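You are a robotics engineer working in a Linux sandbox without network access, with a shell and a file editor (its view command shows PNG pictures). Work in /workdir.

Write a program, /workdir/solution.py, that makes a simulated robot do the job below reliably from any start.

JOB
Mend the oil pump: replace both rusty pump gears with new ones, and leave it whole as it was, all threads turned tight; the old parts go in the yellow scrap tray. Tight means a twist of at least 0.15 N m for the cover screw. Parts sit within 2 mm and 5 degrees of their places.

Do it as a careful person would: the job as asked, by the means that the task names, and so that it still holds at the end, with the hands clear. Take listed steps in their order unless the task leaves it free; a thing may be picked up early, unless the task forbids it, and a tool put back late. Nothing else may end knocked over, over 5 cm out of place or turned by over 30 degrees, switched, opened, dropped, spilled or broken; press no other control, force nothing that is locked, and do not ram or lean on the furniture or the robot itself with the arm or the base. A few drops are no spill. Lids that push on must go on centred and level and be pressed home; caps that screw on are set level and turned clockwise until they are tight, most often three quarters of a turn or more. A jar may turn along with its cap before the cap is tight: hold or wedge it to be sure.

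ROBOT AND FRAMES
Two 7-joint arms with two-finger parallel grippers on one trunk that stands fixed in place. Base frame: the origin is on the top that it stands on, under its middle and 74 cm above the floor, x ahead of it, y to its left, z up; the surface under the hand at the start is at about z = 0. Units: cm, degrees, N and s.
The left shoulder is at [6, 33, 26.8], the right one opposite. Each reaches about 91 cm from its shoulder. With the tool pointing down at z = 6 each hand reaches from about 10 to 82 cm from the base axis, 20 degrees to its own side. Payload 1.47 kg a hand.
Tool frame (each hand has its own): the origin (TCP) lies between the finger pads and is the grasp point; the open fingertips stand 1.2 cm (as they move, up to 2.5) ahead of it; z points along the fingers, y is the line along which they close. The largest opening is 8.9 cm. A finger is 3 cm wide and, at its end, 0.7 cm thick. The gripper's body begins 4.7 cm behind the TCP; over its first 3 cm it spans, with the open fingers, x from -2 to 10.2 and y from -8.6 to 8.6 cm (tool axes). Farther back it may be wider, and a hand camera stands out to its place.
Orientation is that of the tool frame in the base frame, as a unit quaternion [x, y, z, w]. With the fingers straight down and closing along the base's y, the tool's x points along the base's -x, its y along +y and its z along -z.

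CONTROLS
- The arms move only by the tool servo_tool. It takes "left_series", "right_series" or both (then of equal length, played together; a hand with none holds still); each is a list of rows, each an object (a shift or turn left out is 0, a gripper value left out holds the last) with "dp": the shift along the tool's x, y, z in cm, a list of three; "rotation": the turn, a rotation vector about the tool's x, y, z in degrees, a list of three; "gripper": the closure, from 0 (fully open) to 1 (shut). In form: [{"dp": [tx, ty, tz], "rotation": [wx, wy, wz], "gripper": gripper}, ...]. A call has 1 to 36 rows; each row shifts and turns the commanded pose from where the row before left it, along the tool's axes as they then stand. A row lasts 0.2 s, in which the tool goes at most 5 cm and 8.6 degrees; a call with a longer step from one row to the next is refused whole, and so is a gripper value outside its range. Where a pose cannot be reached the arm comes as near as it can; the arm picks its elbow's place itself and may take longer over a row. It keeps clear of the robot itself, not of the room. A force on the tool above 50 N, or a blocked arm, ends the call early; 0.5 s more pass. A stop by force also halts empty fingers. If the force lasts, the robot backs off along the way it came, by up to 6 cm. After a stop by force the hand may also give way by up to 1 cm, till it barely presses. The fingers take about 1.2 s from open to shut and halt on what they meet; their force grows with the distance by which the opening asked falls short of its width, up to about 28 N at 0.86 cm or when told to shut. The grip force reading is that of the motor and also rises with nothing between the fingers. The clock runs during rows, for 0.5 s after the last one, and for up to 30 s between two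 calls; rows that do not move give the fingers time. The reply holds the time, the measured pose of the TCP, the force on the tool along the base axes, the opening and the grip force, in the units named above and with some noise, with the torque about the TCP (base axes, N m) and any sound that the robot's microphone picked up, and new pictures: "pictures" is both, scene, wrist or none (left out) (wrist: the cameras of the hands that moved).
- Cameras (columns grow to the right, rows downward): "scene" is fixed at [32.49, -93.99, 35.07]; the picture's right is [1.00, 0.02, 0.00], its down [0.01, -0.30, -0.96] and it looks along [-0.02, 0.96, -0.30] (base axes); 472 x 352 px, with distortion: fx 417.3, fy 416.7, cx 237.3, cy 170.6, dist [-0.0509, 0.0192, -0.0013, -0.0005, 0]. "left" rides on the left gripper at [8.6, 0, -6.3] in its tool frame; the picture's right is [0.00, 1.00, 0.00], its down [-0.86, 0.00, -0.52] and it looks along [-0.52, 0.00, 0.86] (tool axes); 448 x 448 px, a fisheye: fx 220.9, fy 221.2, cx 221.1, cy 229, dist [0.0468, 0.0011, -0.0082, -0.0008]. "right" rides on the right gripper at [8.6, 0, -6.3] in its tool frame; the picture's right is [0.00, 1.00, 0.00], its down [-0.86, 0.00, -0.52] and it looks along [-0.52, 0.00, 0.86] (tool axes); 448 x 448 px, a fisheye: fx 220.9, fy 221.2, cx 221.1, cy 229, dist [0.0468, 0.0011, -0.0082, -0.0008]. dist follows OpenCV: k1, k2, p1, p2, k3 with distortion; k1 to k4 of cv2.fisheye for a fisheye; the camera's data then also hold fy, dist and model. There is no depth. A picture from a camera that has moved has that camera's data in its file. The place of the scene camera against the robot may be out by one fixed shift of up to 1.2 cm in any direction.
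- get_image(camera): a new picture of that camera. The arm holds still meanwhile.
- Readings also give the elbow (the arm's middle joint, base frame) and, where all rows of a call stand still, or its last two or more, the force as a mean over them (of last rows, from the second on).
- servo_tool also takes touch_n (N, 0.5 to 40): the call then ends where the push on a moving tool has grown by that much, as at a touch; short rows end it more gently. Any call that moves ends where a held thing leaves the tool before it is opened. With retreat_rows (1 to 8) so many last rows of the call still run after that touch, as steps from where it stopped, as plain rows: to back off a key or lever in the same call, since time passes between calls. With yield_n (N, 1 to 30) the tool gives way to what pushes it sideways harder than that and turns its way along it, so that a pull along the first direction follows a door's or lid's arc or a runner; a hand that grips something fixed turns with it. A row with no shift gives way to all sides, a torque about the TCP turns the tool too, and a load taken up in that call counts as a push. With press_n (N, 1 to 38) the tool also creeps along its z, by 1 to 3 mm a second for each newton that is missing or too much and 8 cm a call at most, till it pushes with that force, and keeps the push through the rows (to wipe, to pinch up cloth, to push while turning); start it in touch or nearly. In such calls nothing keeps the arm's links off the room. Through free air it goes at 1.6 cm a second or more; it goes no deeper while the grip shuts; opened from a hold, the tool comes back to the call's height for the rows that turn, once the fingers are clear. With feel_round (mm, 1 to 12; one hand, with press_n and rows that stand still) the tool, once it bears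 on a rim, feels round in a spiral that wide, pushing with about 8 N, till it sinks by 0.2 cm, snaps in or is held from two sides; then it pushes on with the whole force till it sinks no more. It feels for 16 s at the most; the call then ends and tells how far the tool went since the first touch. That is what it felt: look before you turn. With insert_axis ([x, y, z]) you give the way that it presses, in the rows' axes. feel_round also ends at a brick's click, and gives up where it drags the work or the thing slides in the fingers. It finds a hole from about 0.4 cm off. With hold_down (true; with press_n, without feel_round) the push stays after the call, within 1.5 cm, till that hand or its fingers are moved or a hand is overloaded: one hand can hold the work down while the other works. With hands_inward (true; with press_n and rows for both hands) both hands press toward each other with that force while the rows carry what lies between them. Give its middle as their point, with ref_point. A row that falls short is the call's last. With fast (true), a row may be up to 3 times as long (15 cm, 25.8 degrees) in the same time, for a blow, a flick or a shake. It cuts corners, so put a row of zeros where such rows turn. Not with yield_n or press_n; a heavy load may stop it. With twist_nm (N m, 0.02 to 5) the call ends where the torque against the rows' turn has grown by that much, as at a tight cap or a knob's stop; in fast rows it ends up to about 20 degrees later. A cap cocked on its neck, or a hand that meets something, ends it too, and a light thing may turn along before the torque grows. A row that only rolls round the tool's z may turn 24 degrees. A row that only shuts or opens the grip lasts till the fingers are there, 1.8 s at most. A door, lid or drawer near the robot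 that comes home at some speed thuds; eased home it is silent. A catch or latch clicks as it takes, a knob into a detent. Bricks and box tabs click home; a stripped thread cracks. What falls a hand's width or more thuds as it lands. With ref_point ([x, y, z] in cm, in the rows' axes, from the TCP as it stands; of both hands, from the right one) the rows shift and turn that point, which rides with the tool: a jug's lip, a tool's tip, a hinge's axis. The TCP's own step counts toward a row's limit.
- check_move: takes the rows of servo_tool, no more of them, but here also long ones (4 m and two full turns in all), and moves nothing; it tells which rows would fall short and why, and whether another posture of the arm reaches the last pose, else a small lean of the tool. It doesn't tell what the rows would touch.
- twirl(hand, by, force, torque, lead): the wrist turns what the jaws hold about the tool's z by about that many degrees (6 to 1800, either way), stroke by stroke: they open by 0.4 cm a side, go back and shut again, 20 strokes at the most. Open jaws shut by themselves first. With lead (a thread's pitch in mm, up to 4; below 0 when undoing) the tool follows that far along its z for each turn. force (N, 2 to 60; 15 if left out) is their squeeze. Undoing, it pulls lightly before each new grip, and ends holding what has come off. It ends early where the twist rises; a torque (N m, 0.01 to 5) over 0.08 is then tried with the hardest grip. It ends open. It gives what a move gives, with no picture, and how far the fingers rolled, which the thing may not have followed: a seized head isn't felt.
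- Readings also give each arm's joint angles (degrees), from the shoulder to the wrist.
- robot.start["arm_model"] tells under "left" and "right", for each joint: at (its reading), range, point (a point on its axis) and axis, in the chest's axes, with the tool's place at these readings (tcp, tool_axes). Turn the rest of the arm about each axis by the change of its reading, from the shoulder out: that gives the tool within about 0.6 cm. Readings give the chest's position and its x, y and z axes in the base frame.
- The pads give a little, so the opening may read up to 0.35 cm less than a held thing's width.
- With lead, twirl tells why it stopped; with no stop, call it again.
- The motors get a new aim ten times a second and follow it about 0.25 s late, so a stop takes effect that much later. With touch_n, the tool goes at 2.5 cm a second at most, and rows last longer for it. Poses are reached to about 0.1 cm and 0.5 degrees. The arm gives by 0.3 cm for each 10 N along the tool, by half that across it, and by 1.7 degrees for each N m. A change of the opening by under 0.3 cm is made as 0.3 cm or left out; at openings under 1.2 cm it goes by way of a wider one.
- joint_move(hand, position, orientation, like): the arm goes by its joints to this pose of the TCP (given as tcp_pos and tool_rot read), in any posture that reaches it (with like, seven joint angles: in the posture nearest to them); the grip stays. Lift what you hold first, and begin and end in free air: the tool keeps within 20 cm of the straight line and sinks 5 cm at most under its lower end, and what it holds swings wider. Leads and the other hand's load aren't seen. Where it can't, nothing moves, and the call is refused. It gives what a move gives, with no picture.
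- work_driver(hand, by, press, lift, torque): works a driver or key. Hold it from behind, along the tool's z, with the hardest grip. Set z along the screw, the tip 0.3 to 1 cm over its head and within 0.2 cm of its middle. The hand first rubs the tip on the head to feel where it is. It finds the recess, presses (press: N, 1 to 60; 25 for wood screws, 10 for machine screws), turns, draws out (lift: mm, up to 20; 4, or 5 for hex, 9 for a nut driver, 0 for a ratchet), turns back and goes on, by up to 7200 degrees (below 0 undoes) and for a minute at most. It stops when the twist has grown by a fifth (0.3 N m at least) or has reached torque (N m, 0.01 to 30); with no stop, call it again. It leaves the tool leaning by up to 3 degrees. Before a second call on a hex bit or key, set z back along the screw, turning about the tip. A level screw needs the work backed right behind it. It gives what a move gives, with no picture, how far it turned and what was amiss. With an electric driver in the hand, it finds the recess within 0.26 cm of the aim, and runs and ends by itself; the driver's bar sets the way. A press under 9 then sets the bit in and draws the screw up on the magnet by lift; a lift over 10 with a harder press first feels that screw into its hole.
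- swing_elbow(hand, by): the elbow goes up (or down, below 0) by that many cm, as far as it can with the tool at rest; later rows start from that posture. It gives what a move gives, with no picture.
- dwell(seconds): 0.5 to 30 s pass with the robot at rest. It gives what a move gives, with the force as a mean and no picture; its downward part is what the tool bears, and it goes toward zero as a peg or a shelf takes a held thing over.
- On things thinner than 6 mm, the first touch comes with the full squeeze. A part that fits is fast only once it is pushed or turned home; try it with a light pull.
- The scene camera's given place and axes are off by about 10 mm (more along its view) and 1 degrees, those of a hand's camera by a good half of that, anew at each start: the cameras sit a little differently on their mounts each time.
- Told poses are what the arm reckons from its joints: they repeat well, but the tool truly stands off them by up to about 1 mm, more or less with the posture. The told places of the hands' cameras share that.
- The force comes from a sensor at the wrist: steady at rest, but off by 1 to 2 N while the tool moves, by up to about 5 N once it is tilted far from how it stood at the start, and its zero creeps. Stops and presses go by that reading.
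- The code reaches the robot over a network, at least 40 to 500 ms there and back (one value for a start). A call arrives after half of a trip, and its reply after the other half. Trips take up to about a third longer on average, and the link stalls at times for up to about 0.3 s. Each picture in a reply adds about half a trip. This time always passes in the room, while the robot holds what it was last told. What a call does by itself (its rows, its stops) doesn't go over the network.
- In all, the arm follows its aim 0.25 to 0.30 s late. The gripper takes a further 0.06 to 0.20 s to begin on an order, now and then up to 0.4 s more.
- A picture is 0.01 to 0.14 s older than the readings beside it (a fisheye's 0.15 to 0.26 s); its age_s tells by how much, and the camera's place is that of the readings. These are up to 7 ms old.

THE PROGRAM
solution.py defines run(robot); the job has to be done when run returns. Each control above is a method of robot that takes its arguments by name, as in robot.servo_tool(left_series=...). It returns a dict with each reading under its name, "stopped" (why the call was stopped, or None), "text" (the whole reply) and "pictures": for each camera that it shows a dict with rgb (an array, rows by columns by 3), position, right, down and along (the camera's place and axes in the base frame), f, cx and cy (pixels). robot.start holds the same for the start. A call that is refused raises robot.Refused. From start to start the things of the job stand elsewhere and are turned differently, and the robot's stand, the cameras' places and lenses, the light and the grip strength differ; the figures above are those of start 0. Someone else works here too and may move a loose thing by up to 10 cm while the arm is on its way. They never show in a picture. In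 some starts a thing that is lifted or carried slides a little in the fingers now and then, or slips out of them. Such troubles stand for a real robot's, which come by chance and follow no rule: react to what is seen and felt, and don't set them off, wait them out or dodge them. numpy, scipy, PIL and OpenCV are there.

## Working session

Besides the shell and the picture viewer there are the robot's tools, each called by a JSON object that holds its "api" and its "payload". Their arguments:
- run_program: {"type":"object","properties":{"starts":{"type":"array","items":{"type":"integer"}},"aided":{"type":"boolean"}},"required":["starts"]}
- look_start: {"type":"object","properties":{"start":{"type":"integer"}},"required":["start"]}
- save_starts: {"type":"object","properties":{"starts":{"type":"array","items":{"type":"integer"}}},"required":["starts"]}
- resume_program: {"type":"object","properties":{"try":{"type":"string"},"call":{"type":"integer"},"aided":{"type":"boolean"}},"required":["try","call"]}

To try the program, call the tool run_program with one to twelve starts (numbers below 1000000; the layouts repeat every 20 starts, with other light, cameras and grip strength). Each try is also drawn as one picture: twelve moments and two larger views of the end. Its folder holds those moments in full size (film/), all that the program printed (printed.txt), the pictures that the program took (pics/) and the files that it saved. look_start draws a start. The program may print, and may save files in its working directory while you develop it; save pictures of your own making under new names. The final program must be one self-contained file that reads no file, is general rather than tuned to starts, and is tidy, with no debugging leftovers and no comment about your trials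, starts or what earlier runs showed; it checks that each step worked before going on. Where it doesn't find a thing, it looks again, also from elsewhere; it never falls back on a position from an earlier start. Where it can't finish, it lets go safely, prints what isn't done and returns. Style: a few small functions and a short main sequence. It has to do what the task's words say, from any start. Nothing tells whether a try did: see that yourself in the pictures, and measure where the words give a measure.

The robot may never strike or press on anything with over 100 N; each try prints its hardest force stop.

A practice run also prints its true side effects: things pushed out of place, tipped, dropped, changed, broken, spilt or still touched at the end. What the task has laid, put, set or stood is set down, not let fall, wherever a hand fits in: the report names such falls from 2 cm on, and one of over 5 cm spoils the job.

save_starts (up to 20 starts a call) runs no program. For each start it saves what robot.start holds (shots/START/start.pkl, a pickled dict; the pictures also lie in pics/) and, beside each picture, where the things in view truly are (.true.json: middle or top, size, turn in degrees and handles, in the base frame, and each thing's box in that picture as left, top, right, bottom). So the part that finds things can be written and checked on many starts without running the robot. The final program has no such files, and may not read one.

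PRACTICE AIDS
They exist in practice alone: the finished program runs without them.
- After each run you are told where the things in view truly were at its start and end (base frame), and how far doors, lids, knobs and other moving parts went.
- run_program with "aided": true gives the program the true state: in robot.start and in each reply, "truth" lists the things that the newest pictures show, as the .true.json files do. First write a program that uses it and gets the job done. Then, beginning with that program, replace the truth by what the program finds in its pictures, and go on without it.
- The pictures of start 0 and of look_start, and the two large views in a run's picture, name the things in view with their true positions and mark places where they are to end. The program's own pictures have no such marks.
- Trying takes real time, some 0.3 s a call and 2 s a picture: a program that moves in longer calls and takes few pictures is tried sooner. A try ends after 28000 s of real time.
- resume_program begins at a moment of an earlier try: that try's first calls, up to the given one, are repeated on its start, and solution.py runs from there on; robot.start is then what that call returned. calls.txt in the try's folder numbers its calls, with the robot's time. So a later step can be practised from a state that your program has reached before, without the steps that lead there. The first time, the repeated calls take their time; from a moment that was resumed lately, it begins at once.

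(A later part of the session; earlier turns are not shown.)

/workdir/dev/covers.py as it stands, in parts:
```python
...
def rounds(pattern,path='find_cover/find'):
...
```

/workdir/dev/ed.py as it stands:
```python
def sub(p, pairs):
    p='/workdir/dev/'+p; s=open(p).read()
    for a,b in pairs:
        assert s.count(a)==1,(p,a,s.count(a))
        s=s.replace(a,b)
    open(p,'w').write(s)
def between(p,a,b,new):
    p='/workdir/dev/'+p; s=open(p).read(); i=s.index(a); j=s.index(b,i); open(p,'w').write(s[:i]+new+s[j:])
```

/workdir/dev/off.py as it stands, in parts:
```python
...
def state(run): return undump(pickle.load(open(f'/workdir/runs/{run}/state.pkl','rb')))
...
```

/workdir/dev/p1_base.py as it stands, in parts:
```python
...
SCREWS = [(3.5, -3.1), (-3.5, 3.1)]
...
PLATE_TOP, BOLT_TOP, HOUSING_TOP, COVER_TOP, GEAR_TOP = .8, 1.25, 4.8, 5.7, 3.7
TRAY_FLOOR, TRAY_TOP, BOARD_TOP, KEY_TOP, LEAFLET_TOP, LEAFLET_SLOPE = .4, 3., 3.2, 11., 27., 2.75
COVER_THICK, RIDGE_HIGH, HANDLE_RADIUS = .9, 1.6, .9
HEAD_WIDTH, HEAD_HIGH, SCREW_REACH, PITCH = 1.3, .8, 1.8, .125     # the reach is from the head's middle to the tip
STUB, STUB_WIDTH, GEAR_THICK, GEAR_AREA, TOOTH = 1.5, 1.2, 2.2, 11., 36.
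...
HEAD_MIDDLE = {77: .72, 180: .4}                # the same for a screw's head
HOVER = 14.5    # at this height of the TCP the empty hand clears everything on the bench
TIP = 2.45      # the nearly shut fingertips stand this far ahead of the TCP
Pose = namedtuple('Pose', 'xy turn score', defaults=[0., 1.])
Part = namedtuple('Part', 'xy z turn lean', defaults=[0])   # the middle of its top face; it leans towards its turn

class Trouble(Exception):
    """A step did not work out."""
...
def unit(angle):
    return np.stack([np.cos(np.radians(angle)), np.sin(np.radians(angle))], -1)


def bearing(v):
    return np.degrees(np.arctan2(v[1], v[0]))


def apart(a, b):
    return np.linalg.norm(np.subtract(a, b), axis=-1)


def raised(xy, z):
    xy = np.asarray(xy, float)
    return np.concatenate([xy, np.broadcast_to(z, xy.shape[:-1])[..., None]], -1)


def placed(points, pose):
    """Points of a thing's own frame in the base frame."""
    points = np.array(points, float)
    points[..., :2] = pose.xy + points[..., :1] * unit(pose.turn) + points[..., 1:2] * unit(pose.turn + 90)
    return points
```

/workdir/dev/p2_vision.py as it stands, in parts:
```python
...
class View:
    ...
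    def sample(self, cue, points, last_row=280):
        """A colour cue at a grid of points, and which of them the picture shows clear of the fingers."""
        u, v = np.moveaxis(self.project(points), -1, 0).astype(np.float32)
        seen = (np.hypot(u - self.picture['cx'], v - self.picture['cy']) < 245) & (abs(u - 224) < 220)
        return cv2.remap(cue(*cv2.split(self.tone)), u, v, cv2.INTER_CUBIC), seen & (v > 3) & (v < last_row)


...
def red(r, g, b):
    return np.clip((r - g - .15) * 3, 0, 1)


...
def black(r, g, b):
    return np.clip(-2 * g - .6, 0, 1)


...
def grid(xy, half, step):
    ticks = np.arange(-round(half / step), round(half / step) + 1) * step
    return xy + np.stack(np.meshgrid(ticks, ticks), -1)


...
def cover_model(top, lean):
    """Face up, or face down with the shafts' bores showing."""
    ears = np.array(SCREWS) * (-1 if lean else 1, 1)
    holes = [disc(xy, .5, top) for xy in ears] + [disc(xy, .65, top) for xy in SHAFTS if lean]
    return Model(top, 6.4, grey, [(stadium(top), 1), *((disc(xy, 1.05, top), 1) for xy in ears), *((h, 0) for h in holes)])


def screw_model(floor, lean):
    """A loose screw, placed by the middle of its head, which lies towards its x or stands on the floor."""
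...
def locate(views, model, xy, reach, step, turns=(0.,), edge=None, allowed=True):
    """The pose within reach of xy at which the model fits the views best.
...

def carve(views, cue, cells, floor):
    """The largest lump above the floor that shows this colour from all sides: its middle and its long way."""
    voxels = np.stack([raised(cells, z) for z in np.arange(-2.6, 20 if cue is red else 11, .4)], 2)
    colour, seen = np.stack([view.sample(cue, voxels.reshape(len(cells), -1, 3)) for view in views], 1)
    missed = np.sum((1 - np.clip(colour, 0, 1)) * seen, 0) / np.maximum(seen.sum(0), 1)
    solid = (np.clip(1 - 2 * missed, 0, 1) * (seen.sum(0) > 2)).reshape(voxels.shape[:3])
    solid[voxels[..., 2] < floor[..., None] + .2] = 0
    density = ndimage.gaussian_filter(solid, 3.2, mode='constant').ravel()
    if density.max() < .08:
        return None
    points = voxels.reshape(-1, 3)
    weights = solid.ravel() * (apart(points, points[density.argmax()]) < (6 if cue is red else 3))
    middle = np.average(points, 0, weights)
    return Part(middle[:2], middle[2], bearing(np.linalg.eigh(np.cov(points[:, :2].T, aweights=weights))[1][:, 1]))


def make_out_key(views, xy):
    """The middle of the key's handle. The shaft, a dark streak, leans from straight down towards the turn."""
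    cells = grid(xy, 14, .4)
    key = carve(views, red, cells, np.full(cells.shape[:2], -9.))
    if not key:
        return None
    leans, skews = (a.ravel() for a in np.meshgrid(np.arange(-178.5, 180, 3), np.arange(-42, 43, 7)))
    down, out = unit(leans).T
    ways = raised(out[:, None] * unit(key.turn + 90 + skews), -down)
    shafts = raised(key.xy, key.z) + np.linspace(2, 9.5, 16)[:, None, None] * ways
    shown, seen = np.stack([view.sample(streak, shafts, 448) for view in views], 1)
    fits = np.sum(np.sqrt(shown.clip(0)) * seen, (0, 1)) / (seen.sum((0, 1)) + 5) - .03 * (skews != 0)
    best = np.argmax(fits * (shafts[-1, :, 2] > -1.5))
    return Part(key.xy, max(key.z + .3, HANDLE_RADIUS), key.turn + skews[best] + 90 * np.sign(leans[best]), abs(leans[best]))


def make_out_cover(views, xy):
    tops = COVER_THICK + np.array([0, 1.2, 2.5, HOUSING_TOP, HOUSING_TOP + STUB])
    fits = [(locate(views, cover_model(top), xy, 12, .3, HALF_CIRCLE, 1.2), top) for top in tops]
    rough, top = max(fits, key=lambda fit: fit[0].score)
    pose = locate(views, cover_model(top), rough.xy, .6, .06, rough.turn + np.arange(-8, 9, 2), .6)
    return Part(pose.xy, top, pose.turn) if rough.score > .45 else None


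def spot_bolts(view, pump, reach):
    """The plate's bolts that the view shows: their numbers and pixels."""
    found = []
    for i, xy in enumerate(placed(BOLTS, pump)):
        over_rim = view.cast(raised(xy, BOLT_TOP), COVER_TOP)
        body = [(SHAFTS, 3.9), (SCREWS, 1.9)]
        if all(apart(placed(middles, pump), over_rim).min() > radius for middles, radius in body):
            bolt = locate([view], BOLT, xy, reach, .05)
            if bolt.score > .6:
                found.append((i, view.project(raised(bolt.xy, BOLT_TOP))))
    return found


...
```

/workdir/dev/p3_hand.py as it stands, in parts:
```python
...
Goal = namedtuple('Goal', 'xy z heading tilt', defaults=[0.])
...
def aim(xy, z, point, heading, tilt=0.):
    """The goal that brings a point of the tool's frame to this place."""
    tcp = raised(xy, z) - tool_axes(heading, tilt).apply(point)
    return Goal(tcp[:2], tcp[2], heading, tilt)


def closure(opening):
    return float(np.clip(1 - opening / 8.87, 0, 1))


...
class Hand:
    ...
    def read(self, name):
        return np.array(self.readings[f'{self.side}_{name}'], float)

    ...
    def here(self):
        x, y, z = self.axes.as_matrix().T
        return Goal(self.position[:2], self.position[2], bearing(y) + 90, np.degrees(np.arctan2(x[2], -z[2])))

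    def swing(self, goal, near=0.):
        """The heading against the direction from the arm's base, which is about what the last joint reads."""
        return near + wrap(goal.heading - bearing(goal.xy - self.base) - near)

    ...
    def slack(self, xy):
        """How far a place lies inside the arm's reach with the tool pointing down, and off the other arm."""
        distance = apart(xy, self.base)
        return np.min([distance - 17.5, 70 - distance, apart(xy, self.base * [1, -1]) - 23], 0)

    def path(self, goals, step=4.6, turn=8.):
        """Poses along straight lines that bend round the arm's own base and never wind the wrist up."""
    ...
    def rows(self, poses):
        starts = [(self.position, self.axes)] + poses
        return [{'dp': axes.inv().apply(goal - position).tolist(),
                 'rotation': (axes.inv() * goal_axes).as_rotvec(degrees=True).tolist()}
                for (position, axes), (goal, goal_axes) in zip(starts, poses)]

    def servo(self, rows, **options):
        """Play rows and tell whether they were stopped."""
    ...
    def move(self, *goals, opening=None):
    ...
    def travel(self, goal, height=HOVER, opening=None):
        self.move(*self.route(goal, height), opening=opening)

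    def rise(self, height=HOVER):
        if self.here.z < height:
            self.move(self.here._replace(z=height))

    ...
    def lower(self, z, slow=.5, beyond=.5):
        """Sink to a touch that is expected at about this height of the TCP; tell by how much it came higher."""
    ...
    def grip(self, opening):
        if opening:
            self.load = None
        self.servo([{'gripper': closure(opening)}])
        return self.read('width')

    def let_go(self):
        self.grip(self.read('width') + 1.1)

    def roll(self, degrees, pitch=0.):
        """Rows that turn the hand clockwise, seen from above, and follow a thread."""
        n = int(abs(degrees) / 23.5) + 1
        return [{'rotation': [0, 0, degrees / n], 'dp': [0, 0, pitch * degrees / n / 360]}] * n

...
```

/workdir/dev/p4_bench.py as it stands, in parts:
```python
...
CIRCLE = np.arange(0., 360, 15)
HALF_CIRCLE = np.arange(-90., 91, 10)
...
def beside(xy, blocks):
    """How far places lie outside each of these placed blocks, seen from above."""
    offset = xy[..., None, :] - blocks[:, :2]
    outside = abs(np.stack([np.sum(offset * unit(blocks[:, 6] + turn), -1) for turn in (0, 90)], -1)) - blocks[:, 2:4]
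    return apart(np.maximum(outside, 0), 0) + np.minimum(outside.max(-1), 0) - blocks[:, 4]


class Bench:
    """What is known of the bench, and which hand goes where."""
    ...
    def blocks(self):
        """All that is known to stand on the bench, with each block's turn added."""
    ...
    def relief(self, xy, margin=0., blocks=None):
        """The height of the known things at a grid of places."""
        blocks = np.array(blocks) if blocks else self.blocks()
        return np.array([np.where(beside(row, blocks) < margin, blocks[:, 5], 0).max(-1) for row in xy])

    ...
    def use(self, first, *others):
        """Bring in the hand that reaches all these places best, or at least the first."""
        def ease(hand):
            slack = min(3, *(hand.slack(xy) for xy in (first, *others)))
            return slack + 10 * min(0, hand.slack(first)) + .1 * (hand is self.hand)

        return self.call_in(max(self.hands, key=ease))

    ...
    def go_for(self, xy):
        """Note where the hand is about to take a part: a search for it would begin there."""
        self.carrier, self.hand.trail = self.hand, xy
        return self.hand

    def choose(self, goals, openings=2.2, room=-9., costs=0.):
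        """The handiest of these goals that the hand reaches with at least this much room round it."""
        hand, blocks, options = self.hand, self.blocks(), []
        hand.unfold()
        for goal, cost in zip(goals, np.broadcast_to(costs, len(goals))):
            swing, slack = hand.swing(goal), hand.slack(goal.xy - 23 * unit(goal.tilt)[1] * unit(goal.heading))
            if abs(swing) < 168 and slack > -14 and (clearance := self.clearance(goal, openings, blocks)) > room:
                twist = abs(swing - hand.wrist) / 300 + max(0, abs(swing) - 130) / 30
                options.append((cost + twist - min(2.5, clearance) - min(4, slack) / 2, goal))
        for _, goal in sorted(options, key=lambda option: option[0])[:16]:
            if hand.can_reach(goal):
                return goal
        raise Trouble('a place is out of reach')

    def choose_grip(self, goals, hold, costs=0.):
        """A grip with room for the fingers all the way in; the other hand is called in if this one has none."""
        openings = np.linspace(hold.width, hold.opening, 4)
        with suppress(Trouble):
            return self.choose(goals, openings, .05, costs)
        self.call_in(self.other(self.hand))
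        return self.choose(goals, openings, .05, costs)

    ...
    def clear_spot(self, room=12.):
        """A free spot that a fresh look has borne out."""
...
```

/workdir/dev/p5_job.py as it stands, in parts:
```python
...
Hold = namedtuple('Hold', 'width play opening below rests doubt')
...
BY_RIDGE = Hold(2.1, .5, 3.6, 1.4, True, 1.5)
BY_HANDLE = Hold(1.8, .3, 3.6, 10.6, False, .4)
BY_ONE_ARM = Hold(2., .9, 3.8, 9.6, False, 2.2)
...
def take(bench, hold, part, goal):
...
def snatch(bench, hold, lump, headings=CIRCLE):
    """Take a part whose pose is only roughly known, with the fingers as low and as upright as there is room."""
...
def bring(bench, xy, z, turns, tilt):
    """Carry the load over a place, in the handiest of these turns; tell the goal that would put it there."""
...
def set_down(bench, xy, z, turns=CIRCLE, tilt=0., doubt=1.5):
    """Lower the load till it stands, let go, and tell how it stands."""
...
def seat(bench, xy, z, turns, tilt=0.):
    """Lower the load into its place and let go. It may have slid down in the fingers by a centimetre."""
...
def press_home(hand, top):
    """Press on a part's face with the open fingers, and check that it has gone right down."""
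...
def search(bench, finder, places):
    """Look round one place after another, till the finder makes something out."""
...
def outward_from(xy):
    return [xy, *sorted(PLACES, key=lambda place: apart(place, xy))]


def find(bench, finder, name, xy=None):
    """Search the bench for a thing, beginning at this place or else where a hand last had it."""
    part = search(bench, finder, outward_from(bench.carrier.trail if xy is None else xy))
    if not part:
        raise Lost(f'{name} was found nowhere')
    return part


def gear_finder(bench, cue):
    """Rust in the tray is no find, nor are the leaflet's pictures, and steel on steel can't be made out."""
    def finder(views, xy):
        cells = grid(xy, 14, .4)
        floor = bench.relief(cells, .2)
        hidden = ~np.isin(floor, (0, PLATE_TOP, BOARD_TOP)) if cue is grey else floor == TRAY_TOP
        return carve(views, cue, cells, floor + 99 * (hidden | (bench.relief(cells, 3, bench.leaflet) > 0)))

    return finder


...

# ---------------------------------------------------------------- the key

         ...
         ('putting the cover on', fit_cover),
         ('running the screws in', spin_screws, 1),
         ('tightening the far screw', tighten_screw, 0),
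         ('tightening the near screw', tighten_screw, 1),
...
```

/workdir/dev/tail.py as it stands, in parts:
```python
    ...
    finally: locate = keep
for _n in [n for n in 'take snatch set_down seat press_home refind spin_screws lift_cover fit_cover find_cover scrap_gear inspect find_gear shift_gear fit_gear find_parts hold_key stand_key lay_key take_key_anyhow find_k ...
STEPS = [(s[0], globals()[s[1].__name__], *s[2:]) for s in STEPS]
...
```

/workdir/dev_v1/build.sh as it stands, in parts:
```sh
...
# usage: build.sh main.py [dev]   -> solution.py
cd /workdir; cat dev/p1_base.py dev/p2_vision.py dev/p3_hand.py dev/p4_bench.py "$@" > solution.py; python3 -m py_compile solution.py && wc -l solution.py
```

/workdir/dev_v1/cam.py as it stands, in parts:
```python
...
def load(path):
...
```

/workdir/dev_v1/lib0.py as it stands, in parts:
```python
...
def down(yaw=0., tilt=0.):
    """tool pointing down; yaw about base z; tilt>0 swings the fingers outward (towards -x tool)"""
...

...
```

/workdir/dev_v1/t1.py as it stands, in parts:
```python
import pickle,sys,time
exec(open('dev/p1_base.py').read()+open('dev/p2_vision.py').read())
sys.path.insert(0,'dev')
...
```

```bash
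cd /workdir && cat > /tmp/e4.py <<'EOF'
exec(open('dev/ed.py').read())
between('p2_vision.py', 'def carve(views, cue, cells, floor):', 'def make_out_key', '''def carve(views, cue, cells, floor, radius=3.):
    """The largest lump above the floor that shows this colour from all sides: its middle and its long way."""
    voxels = np.stack([raised(cells, z) for z in np.arange(-2.6, 20 if cue is red else 11, .4)], 2)
    colour, seen = np.stack([view.sample(cue, voxels.reshape(len(cells), -1, 3)) for view in views], 1)
    missed = np.sum((1 - np.clip(colour, 0, 1)) * seen, 0) / np.maximum(seen.sum(0), 1)
    solid = (np.clip(1 - 2 * missed, 0, 1) * (seen.sum(0) > 2)).reshape(voxels.shape[:3])
    solid[voxels[..., 2] < floor[..., None] + .2] = 0
    density = ndimage.gaussian_filter(solid, 3.2 if cue is red else radius, mode='constant').ravel()
    if density.max() < .08:
        return None
    points = voxels.reshape(-1, 3)
    weights = solid.ravel() * (apart(points, points[density.argmax()]) < radius)
    middle = np.average(points, 0, weights)
    long_way = np.linalg.eigh(np.cov(points[:, :2].T, aweights=weights))[1][:, 1]
    return Part(middle[:2], middle[2], bearing(long_way), None)


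''')
between('p2_vision.py', 'def make_out_cover', 'def spot_bolts', '''def make_out_cover(views, xy, rests):
    """The cover, if it lies about level with one of these heights of its upper face and these leans."""
    fits = [(locate(views, cover_model(*rest), xy, 12, .3, HALF_CIRCLE, 1.2), rest) for rest in rests]
    rough, (top, lean) = max(fits, key=lambda fit: fit[0].score)
    pose = locate(views, cover_model(top, lean), rough.xy, .6, .06, rough.turn + np.arange(-8, 9, 2), .6)
    return Part(pose.xy, top, pose.turn, lean) if rough.score > .57 else None


def make_out_screw(views, xy, floor):
    """A loose screw on the table, the pump's plate or its cover."""
    fits = [(locate(views, screw_model(z, 77), xy, 14, .2, CIRCLE[::2], 1., abs(floor - z) < .5), z)
            for z in (0, PLATE_TOP, COVER_TOP)]
    rough, z = max(fits, key=lambda fit: fit[0].score)
    fits = [(locate(views, screw_model(z, lean), rough.xy, 1.3, .06, np.arange(-6, end, 6), .8), lean)
            for lean, end in ((77, 367), (180, 0))]
    pose, lean = max(fits, key=lambda fit: fit[0].score)
    return Part(pose.xy, z + HEAD_MIDDLE[lean], pose.turn, lean) if pose.score > .6 else None


''')
sub('p2_vision.py', [("np.full(cells.shape[:2], -9.))", "np.full(cells.shape[:2], -9.), 6)"),
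("    return np.clip(-2 * g - .6, 0, 1)\n", "    return np.clip(-2 * g - .6, 0, 1) * (1 - red(r, g, b))\n")])
between('p5_job.py', 'def gear_finder(bench, cue):', '# ---------------------------------------------------------------- the key', '''def floor_map(bench, cells):
    """What a loose thing would lie on. The leaflet's pictures show parts too, so it is ruled out widely."""
    return bench.relief(cells, .2) + 99 * (bench.relief(cells, 3, bench.leaflet) > 0)


def lump_finder(bench, cue, radius=3.):
    """Rust in the tray is no find, and steel on steel can't be made out."""
    def finder(views, xy):
        cells = grid(xy, 14, .4)
        floor = floor_map(bench, cells)
        hidden = ~np.isin(floor, (0, PLATE_TOP, BOARD_TOP)) if cue is grey else floor == TRAY_TOP
        return carve(views, cue, cells, floor + 99 * hidden, radius)

    return finder


def cover_finder(bench):
    aside = [(COVER_THICK, 0), (COVER_THICK + 1.2, 0), (COVER_THICK + BOARD_TOP, 0), (COVER_THICK + RIDGE_HIGH, 180)]
    return lambda views, xy: (make_out_cover(views, xy, aside) or lump_finder(bench, grey, 6.)(views, xy)
                              or make_out_cover(views, xy, [(COVER_TOP, 0), (COVER_TOP + STUB, 0)]))


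def screw_finder(bench):
    return lambda views, xy: make_out_screw(views, xy, floor_map(bench, grid(xy, 14, .2)))


# ---------------------------------------------------------------- the cover and its screws

def cover_grip(bench, cover):
    """Where the hand grips the cover's ridge, or its sides if it lies face down."""
    hold, point, tilt = (BY_SIDES, (0, 0, .4), -25) if cover.lean else (BY_RIDGE, (0, 0, TIP), 0)
    return bench.choose_grip([aim(cover.xy, cover.z, point, cover.turn + side, tilt) for side in (-90, 90)], hold)


def drag(bench, lump):
    """Draw a part that lies badly towards the open table with the fingertips."""
    hand, ends = bench.hand, lump.xy + 6 * unit(CIRCLE)
    end = ends[np.argmax(np.minimum(beside(ends, bench.blocks()).min(1), 9) + np.minimum(hand.slack(ends), 3))]
    goals = [aim(lump.xy, lump.z + 1, (0, 0, TIP), heading, tilt) for tilt in (0, -15) for heading in CIRCLE]
    goal = bench.choose(goals, 0, costs=[abs(goal.tilt) / 10 for goal in goals])
    hand.travel(goal._replace(z=HOVER), opening=0)
    hand.lower(goal.z, slow=3, beyond=3)
    hand.servo(hand.rows(hand.path([hand.here._replace(xy=hand.here.xy + end - lump.xy)], .25)), press_n=10)
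    hand.rise()
    bench.go_for(end)


def turn_over(bench, cover, goal):
    """Stand the cover on its end so that it leans towards the hand, and draw the hand out from under it."""
    hand, spot = bench.hand, bench.clear_spot()
    take(bench, BY_SIDES, cover, goal)
    headings = bearing(spot - hand.base) + np.array([-110, -90, -70, 70, 90, 110])
    goal = bring(bench, spot, 5., headings + hand.load.turn, 80)
    hand.lower(goal.z, slow=1.5, beyond=1.)
    hand.grip(BY_SIDES.opening)
    hand.move(aim(hand.here.xy, hand.here.z, (0, 0, 10), goal.heading, goal.tilt))
    hand.rise(18)


def find_cover(bench):
    """Find the cover and get it to lie face up within reach; tell the grip for its ridge."""
    if bench.cover:
        bench.go_for(bench.cover.xy)
    bench.cover = None
    for _ in range(6):
        cover, goal = find(bench, cover_finder(bench), 'the cover'), None
        with suppress(Trouble):
            goal = cover.lean is not None and cover_grip(bench, cover)
        if not goal:
            drag(bench, cover)
        elif cover.lean:
            turn_over(bench, cover, goal)
        else:
            bench.cover = cover
            return
    raise Trouble('the cover would not lie flat')


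def take_cover(bench):
    cover, bench.cover = bench.cover, None
    take(bench, BY_RIDGE, cover, cover_grip(bench, cover))


def spin_screw(bench, index, sense):
    """Turn a screw right out or in with the fingertips, which slip on a head that has come down."""
    hand = bench.use(bench.pump.xy)
    xy = placed(SCREWS[index], hand.pump)
    hand.travel(Goal(xy, HOVER, bearing(xy - hand.base) + 140 * sense), opening=1.9)
    if hand.lower(COVER_TOP + TIP + .2, slow=1.4, beyond=0) > .4:
        raise Miss('the fingers did not get round a screw')
    for _ in range(6):
        if abs(hand.grip(0) - HEAD_WIDTH) > .3:
            raise Miss('there is no screw between the fingers')
        hand.servo(hand.roll(280 * sense, PITCH))
        hand.servo([{'gripper': closure(1.9)}] + hand.roll(-280 * sense, PITCH))


def move_cover(bench):
    """Put the cover on a clear spot, with its screws undone but still in their holes."""
    cover = bench.cover
    hand = bench.use(cover.xy, bench.pump.xy)
    spot = bench.clear_spot(8.5)
    if cover.z == COVER_TOP and apart(cover.xy, bench.pump.xy) < .5:
        for index in (0, 1):
            with suppress(Miss):
                spin_screw(bench, index, -1)
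        bench.cover = Part(hand.pump.xy, COVER_TOP, hand.pump.turn)
    take_cover(bench)
    bench.cover = set_down(bench, spot, COVER_THICK, doubt=1.5 if cover.z == COVER_TOP else 4)


def lift_cover(bench):
    if not bench.cover:
        find_cover(bench)
    if bench.cover.z >= COVER_TOP:
        move_cover(bench)


def fit_cover(bench):
    find_cover(bench)
    if bench.cover.z > COVER_THICK or bench.hand.slack(bench.pump.xy) < 0:
        move_cover(bench)
        find_cover(bench)
    take_cover(bench)
    pump = bench.hand.pump
    seat(bench, pump.xy, COVER_TOP, [pump.turn])
    bench.cover = Part(pump.xy, COVER_TOP, pump.turn)
    press_home(bench.hand, COVER_TOP)


def take_screw(bench):
    """Take a loose screw by its head, from so far behind that its shank stands out of the fingers."""
    for _ in range(6):
        screw, hand = find(bench, screw_finder(bench), 'a screw'), bench.hand
        goal = aim(screw.xy - .1 * unit(screw.turn), 0, (-1.5, 0, TIP), screw.turn + 180, 60)
        if screw.z == HEAD_MIDDLE[77] and abs(hand.swing(goal)) > 45 and hand.slack(bench.pump.xy) > 0:
            with suppress(OutOfReach):
                bench.choose([goal._replace(z=goal.z + .3)], BY_HEAD.opening, .05)
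                return take(bench, BY_HEAD, screw, goal)
        spot = bench.clear_spot()
        snatch(bench, BY_SCREW, screw, screw.turn + np.array([0, 180]) if screw.lean == 77 else CIRCLE)
        turns = bearing(spot - bench.hand.base) + bench.hand.load.turn + np.array([-90, 90])
        set_down(bench, spot, HEAD_MIDDLE[77], turns, 0 if screw.lean == 77 else 60, doubt=2.5)
    raise Trouble('a screw would not lie right')


def insert_screw(bench, index):
    """Tap round with a loose screw till its tip sinks into its hole in the cover, and let go."""
    take_screw(bench)
    hand = bench.hand
    hole, turns = placed(SCREWS[index], hand.pump), CIRCLE
    for shift in np.concatenate([[(0, 0)], .15 * unit(CIRCLE[::4]), .3 * unit(CIRCLE[::2])]):
        goal = bring(bench, hole + shift, COVER_TOP + SCREW_REACH - .6, turns, 60 - 77)
        if hand.lower(goal.z, slow=1.2, beyond=0) < .25:
            hand.let_go()
            return hand.rise()
        turns = [goal.heading + hand.load.turn]
    raise Trouble('a screw would not go into its hole')


def run_in_screw(bench, index):
    for _ in range(3):
        with suppress(Miss):
            return spin_screw(bench, index, 1)
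        insert_screw(bench, index)
    raise Trouble('a screw is not in its hole')


''')
s=open('dev/p5_job.py').read().replace('gear_finder','lump_finder'); open('dev/p5_job.py','w').write(s)
sub('p5_job.py', [
("BY_HANDLE = ", "BY_SIDES = Hold(6.8, 1., 8.87, 9., False, .5)\nBY_HEAD = Hold(HEAD_WIDTH, .3, 2.6, SCREW_REACH, True, .4)\nBY_SCREW = Hold(1.5, .9, 3.4, 1.5, False, .6)\nBY_HANDLE = "),
("""def find(bench, finder, name, xy=None):
    \"\"\"Search the bench for a thing, beginning at this place or else where a hand last had it.\"\"\"
    part = search(bench, finder, outward_from(bench.carrier.trail if xy is None else xy))""",
"""def find(bench, finder, name):
    \"\"\"Search the bench for a thing, beginning where a hand last had it.\"\"\"
    part = search(bench, finder, outward_from(bench.carrier.trail))"""),
("         ('running the screws in', spin_screws, 1),\n", "         ('running the far screw in', run_in_screw, 0),\n         ('running the near screw in', run_in_screw, 1),\n"),
('''within reach; tell the grip for its ridge."""''', '''within reach."""'),
])
sub('p1_base.py', [('''class Miss(Trouble):''', '''class OutOfReach(Trouble):
    """The hand has no way or no room to get there."""


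class Miss(Trouble):'''),
("# the middle of its top face; it leans towards its turn", "# its top face; it leans towards its turn (None: unknown)")])
sub('p4_bench.py', [("raise Trouble('a place is out of reach')", "raise OutOfReach('a place is out of reach')")])
sub('tail.py', [("take snatch set_down", "drag turn_over move_cover take_screw insert_screw run_in_screw spin_screw feel_on_housing drive take snatch set_down")])
EOF
python3 /tmp/e4.py; cat > /tmp/c.py <<'EOF'
exec(open('/workdir/dev/covers.py').read())
import scipy.ndimage as nd
_g=nd.gaussian_filter; D=[]
def gf(a,*x,**k):
    r=_g(a,*x,**k); D.append(round(float(r.max()),3)); return r
ndimage.gaussian_filter=gf
for run,n,vs,xy,c,s in rounds('030*'):
    if len(vs)<3 or n>330: continue
    S=pickle.load(open(f'/workdir/runs/{run}/state.pkl','rb'))['bench']
    b=Bench.__new__(Bench); b.hands=[type('H',(),{'base':np.array([6,y])}) for y in (-33,33)]
    b.pump,b.tray,b.board,b.key=[Pose(*S[k]) for k in ('pump','tray','board','key')]; b.spots=S['spots']; b.leaflet=[tuple(x) for x in S['leaflet']]
    b.cover=None
    l=lump_finder(b,grey,6.)(vs,xy); b.spots=[]; l2=lump_finder(b,grey,6.)(vs,xy)
    print(run[9:],n,c,f'd{apart(c[0][:2],xy):.0f}',D[-2:],l and (l.xy,round(l.z,1)),l2 and l2.xy)
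EOF
python3 /tmp/c.py 2>&1 | sed -e 's/array//g' -e 's/np.float64//g' -e 's/  */ /g' | cut -c1-190
```

```text
Traceback (most recent call last):
 File "/tmp/c.py", line 13, in <module>
 l=lump_finder(b,grey,6.)(vs,xy); b.spots=[]; l2=lump_finder(b,grey,6.)(vs,xy)
 ^^^^^^^^^^^
NameError: name 'lump_finder' is not defined. Did you mean: 'gear_finder'?  File "/tmp/e4.py", line 227
    class Miss(Trouble):'''),
                        ^
SyntaxError: unterminated triple-quoted string literal (detected at line 230)
```

```bash
cd /workdir; ls dev; wc -l dev/p*.py; tail -60 /tmp/e4.py; cat dev/ed.py
```

```text
allT.pkl
build.sh
c1.py
cam.py
covers.py
drops.py
e1.py
e10.py
e11.py
e2.py
e3.py
e4.py
e5.py
e6.py
e7.py
e8.py
e9.py
ed.py
finds.py
lg
lib0.py
lim.py
m_cover.py
m_key.py
m_post.py
mont.py
motion0.py
off.py
p1_base.py
p2_vision.py
p3_hand.py
p4_bench.py
p5_job.py
plan_plot.py
r1.py
r2.py
s1.py
seats.py
sum
t1.py
t2.py
t3.py
t4.py
tail.py
x1.py
x2.py
x3.py
   68 dev/p1_base.py
  299 dev/p2_vision.py
  202 dev/p3_hand.py
  211 dev/p4_bench.py
  555 dev/p5_job.py
   21 dev/plan_plot.py
 1356 total

def take_screw(bench):
    """Take a loose screw by its head, from so far behind that its shank stands out of the fingers."""
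    for _ in range(6):
        screw, hand = find(bench, screw_finder(bench), 'a screw'), bench.hand
        goal = aim(screw.xy - .1 * unit(screw.turn), 0, (-1.5, 0, TIP), screw.turn + 180, 60)
        if screw.z == HEAD_MIDDLE[77] and abs(hand.swing(goal)) > 45 and hand.slack(bench.pump.xy) > 0:
            with suppress(OutOfReach):
                bench.choose([goal._replace(z=goal.z + .3)], BY_HEAD.opening, .05)
                return take(bench, BY_HEAD, screw, goal)
        spot = bench.clear_spot()
        snatch(bench, BY_SCREW, screw, screw.turn + np.array([0, 180]) if screw.lean == 77 else CIRCLE)
        turns = bearing(spot - bench.hand.base) + bench.hand.load.turn + np.array([-90, 90])
        set_down(bench, spot, HEAD_MIDDLE[77], turns, 0 if screw.lean == 77 else 60, doubt=2.5)
    raise Trouble('a screw would not lie right')


def insert_screw(bench, index):
    """Tap round with a loose screw till its tip sinks into its hole in the cover, and let go."""
    take_screw(bench)
    hand = bench.hand
    hole, turns = placed(SCREWS[index], hand.pump), CIRCLE
    for shift in np.concatenate([[(0, 0)], .15 * unit(CIRCLE[::4]), .3 * unit(CIRCLE[::2])]):
        goal = bring(bench, hole + shift, COVER_TOP + SCREW_REACH - .6, turns, 60 - 77)
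        if hand.lower(goal.z, slow=1.2, beyond=0) < .25:
            hand.let_go()
            return hand.rise()
        turns = [goal.heading + hand.load.turn]
    raise Trouble('a screw would not go into its hole')


def run_in_screw(bench, index):
    for _ in range(3):
        with suppress(Miss):
            return spin_screw(bench, index, 1)
        insert_screw(bench, index)
    raise Trouble('a screw is not in its hole')


''')
s=open('dev/p5_job.py').read().replace('gear_finder','lump_finder'); open('dev/p5_job.py','w').write(s)
sub('p5_job.py', [
("BY_HANDLE = ", "BY_SIDES = Hold(6.8, 1., 8.87, 9., False, .5)\nBY_HEAD = Hold(HEAD_WIDTH, .3, 2.6, SCREW_REACH, True, .4)\nBY_SCREW = Hold(1.5, .9, 3.4, 1.5, False, .6)\nBY_HANDLE = "),
("""def find(bench, finder, name, xy=None):
    \"\"\"Search the bench for a thing, beginning at this place or else where a hand last had it.\"\"\"
    part = search(bench, finder, outward_from(bench.carrier.trail if xy is None else xy))""",
"""def find(bench, finder, name):
    \"\"\"Search the bench for a thing, beginning where a hand last had it.\"\"\"
    part = search(bench, finder, outward_from(bench.carrier.trail))"""),
("         ('running the screws in', spin_screws, 1),\n", "         ('running the far screw in', run_in_screw, 0),\n         ('running the near screw in', run_in_screw, 1),\n"),
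('''within reach; tell the grip for its ridge."""''', '''within reach."""'),
])
sub('p1_base.py', [('''class Miss(Trouble):''', '''class OutOfReach(Trouble):
    """The hand has no way or no room to get there."""


class Miss(Trouble):'''),
("# the middle of its top face; it leans towards its turn", "# its top face; it leans towards its turn (None: unknown)")])
sub('p4_bench.py', [("raise Trouble('a place is out of reach')", "raise OutOfReach('a place is out of reach')")])
sub('tail.py', [("take snatch set_down", "drag turn_over move_cover take_screw insert_screw run_in_screw spin_screw feel_on_housing drive take snatch set_down")])
def sub(p, pairs):
    p='/workdir/dev/'+p; s=open(p).read()
    for a,b in pairs:
        assert s.count(a)==1,(p,a,s.count(a))
        s=s.replace(a,b)
    open(p,'w').write(s)
def between(p,a,b,new):
    p='/workdir/dev/'+p; s=open(p).read(); i=s.index(a); j=s.index(b,i); open(p,'w').write(s[:i]+new+s[j:])
```

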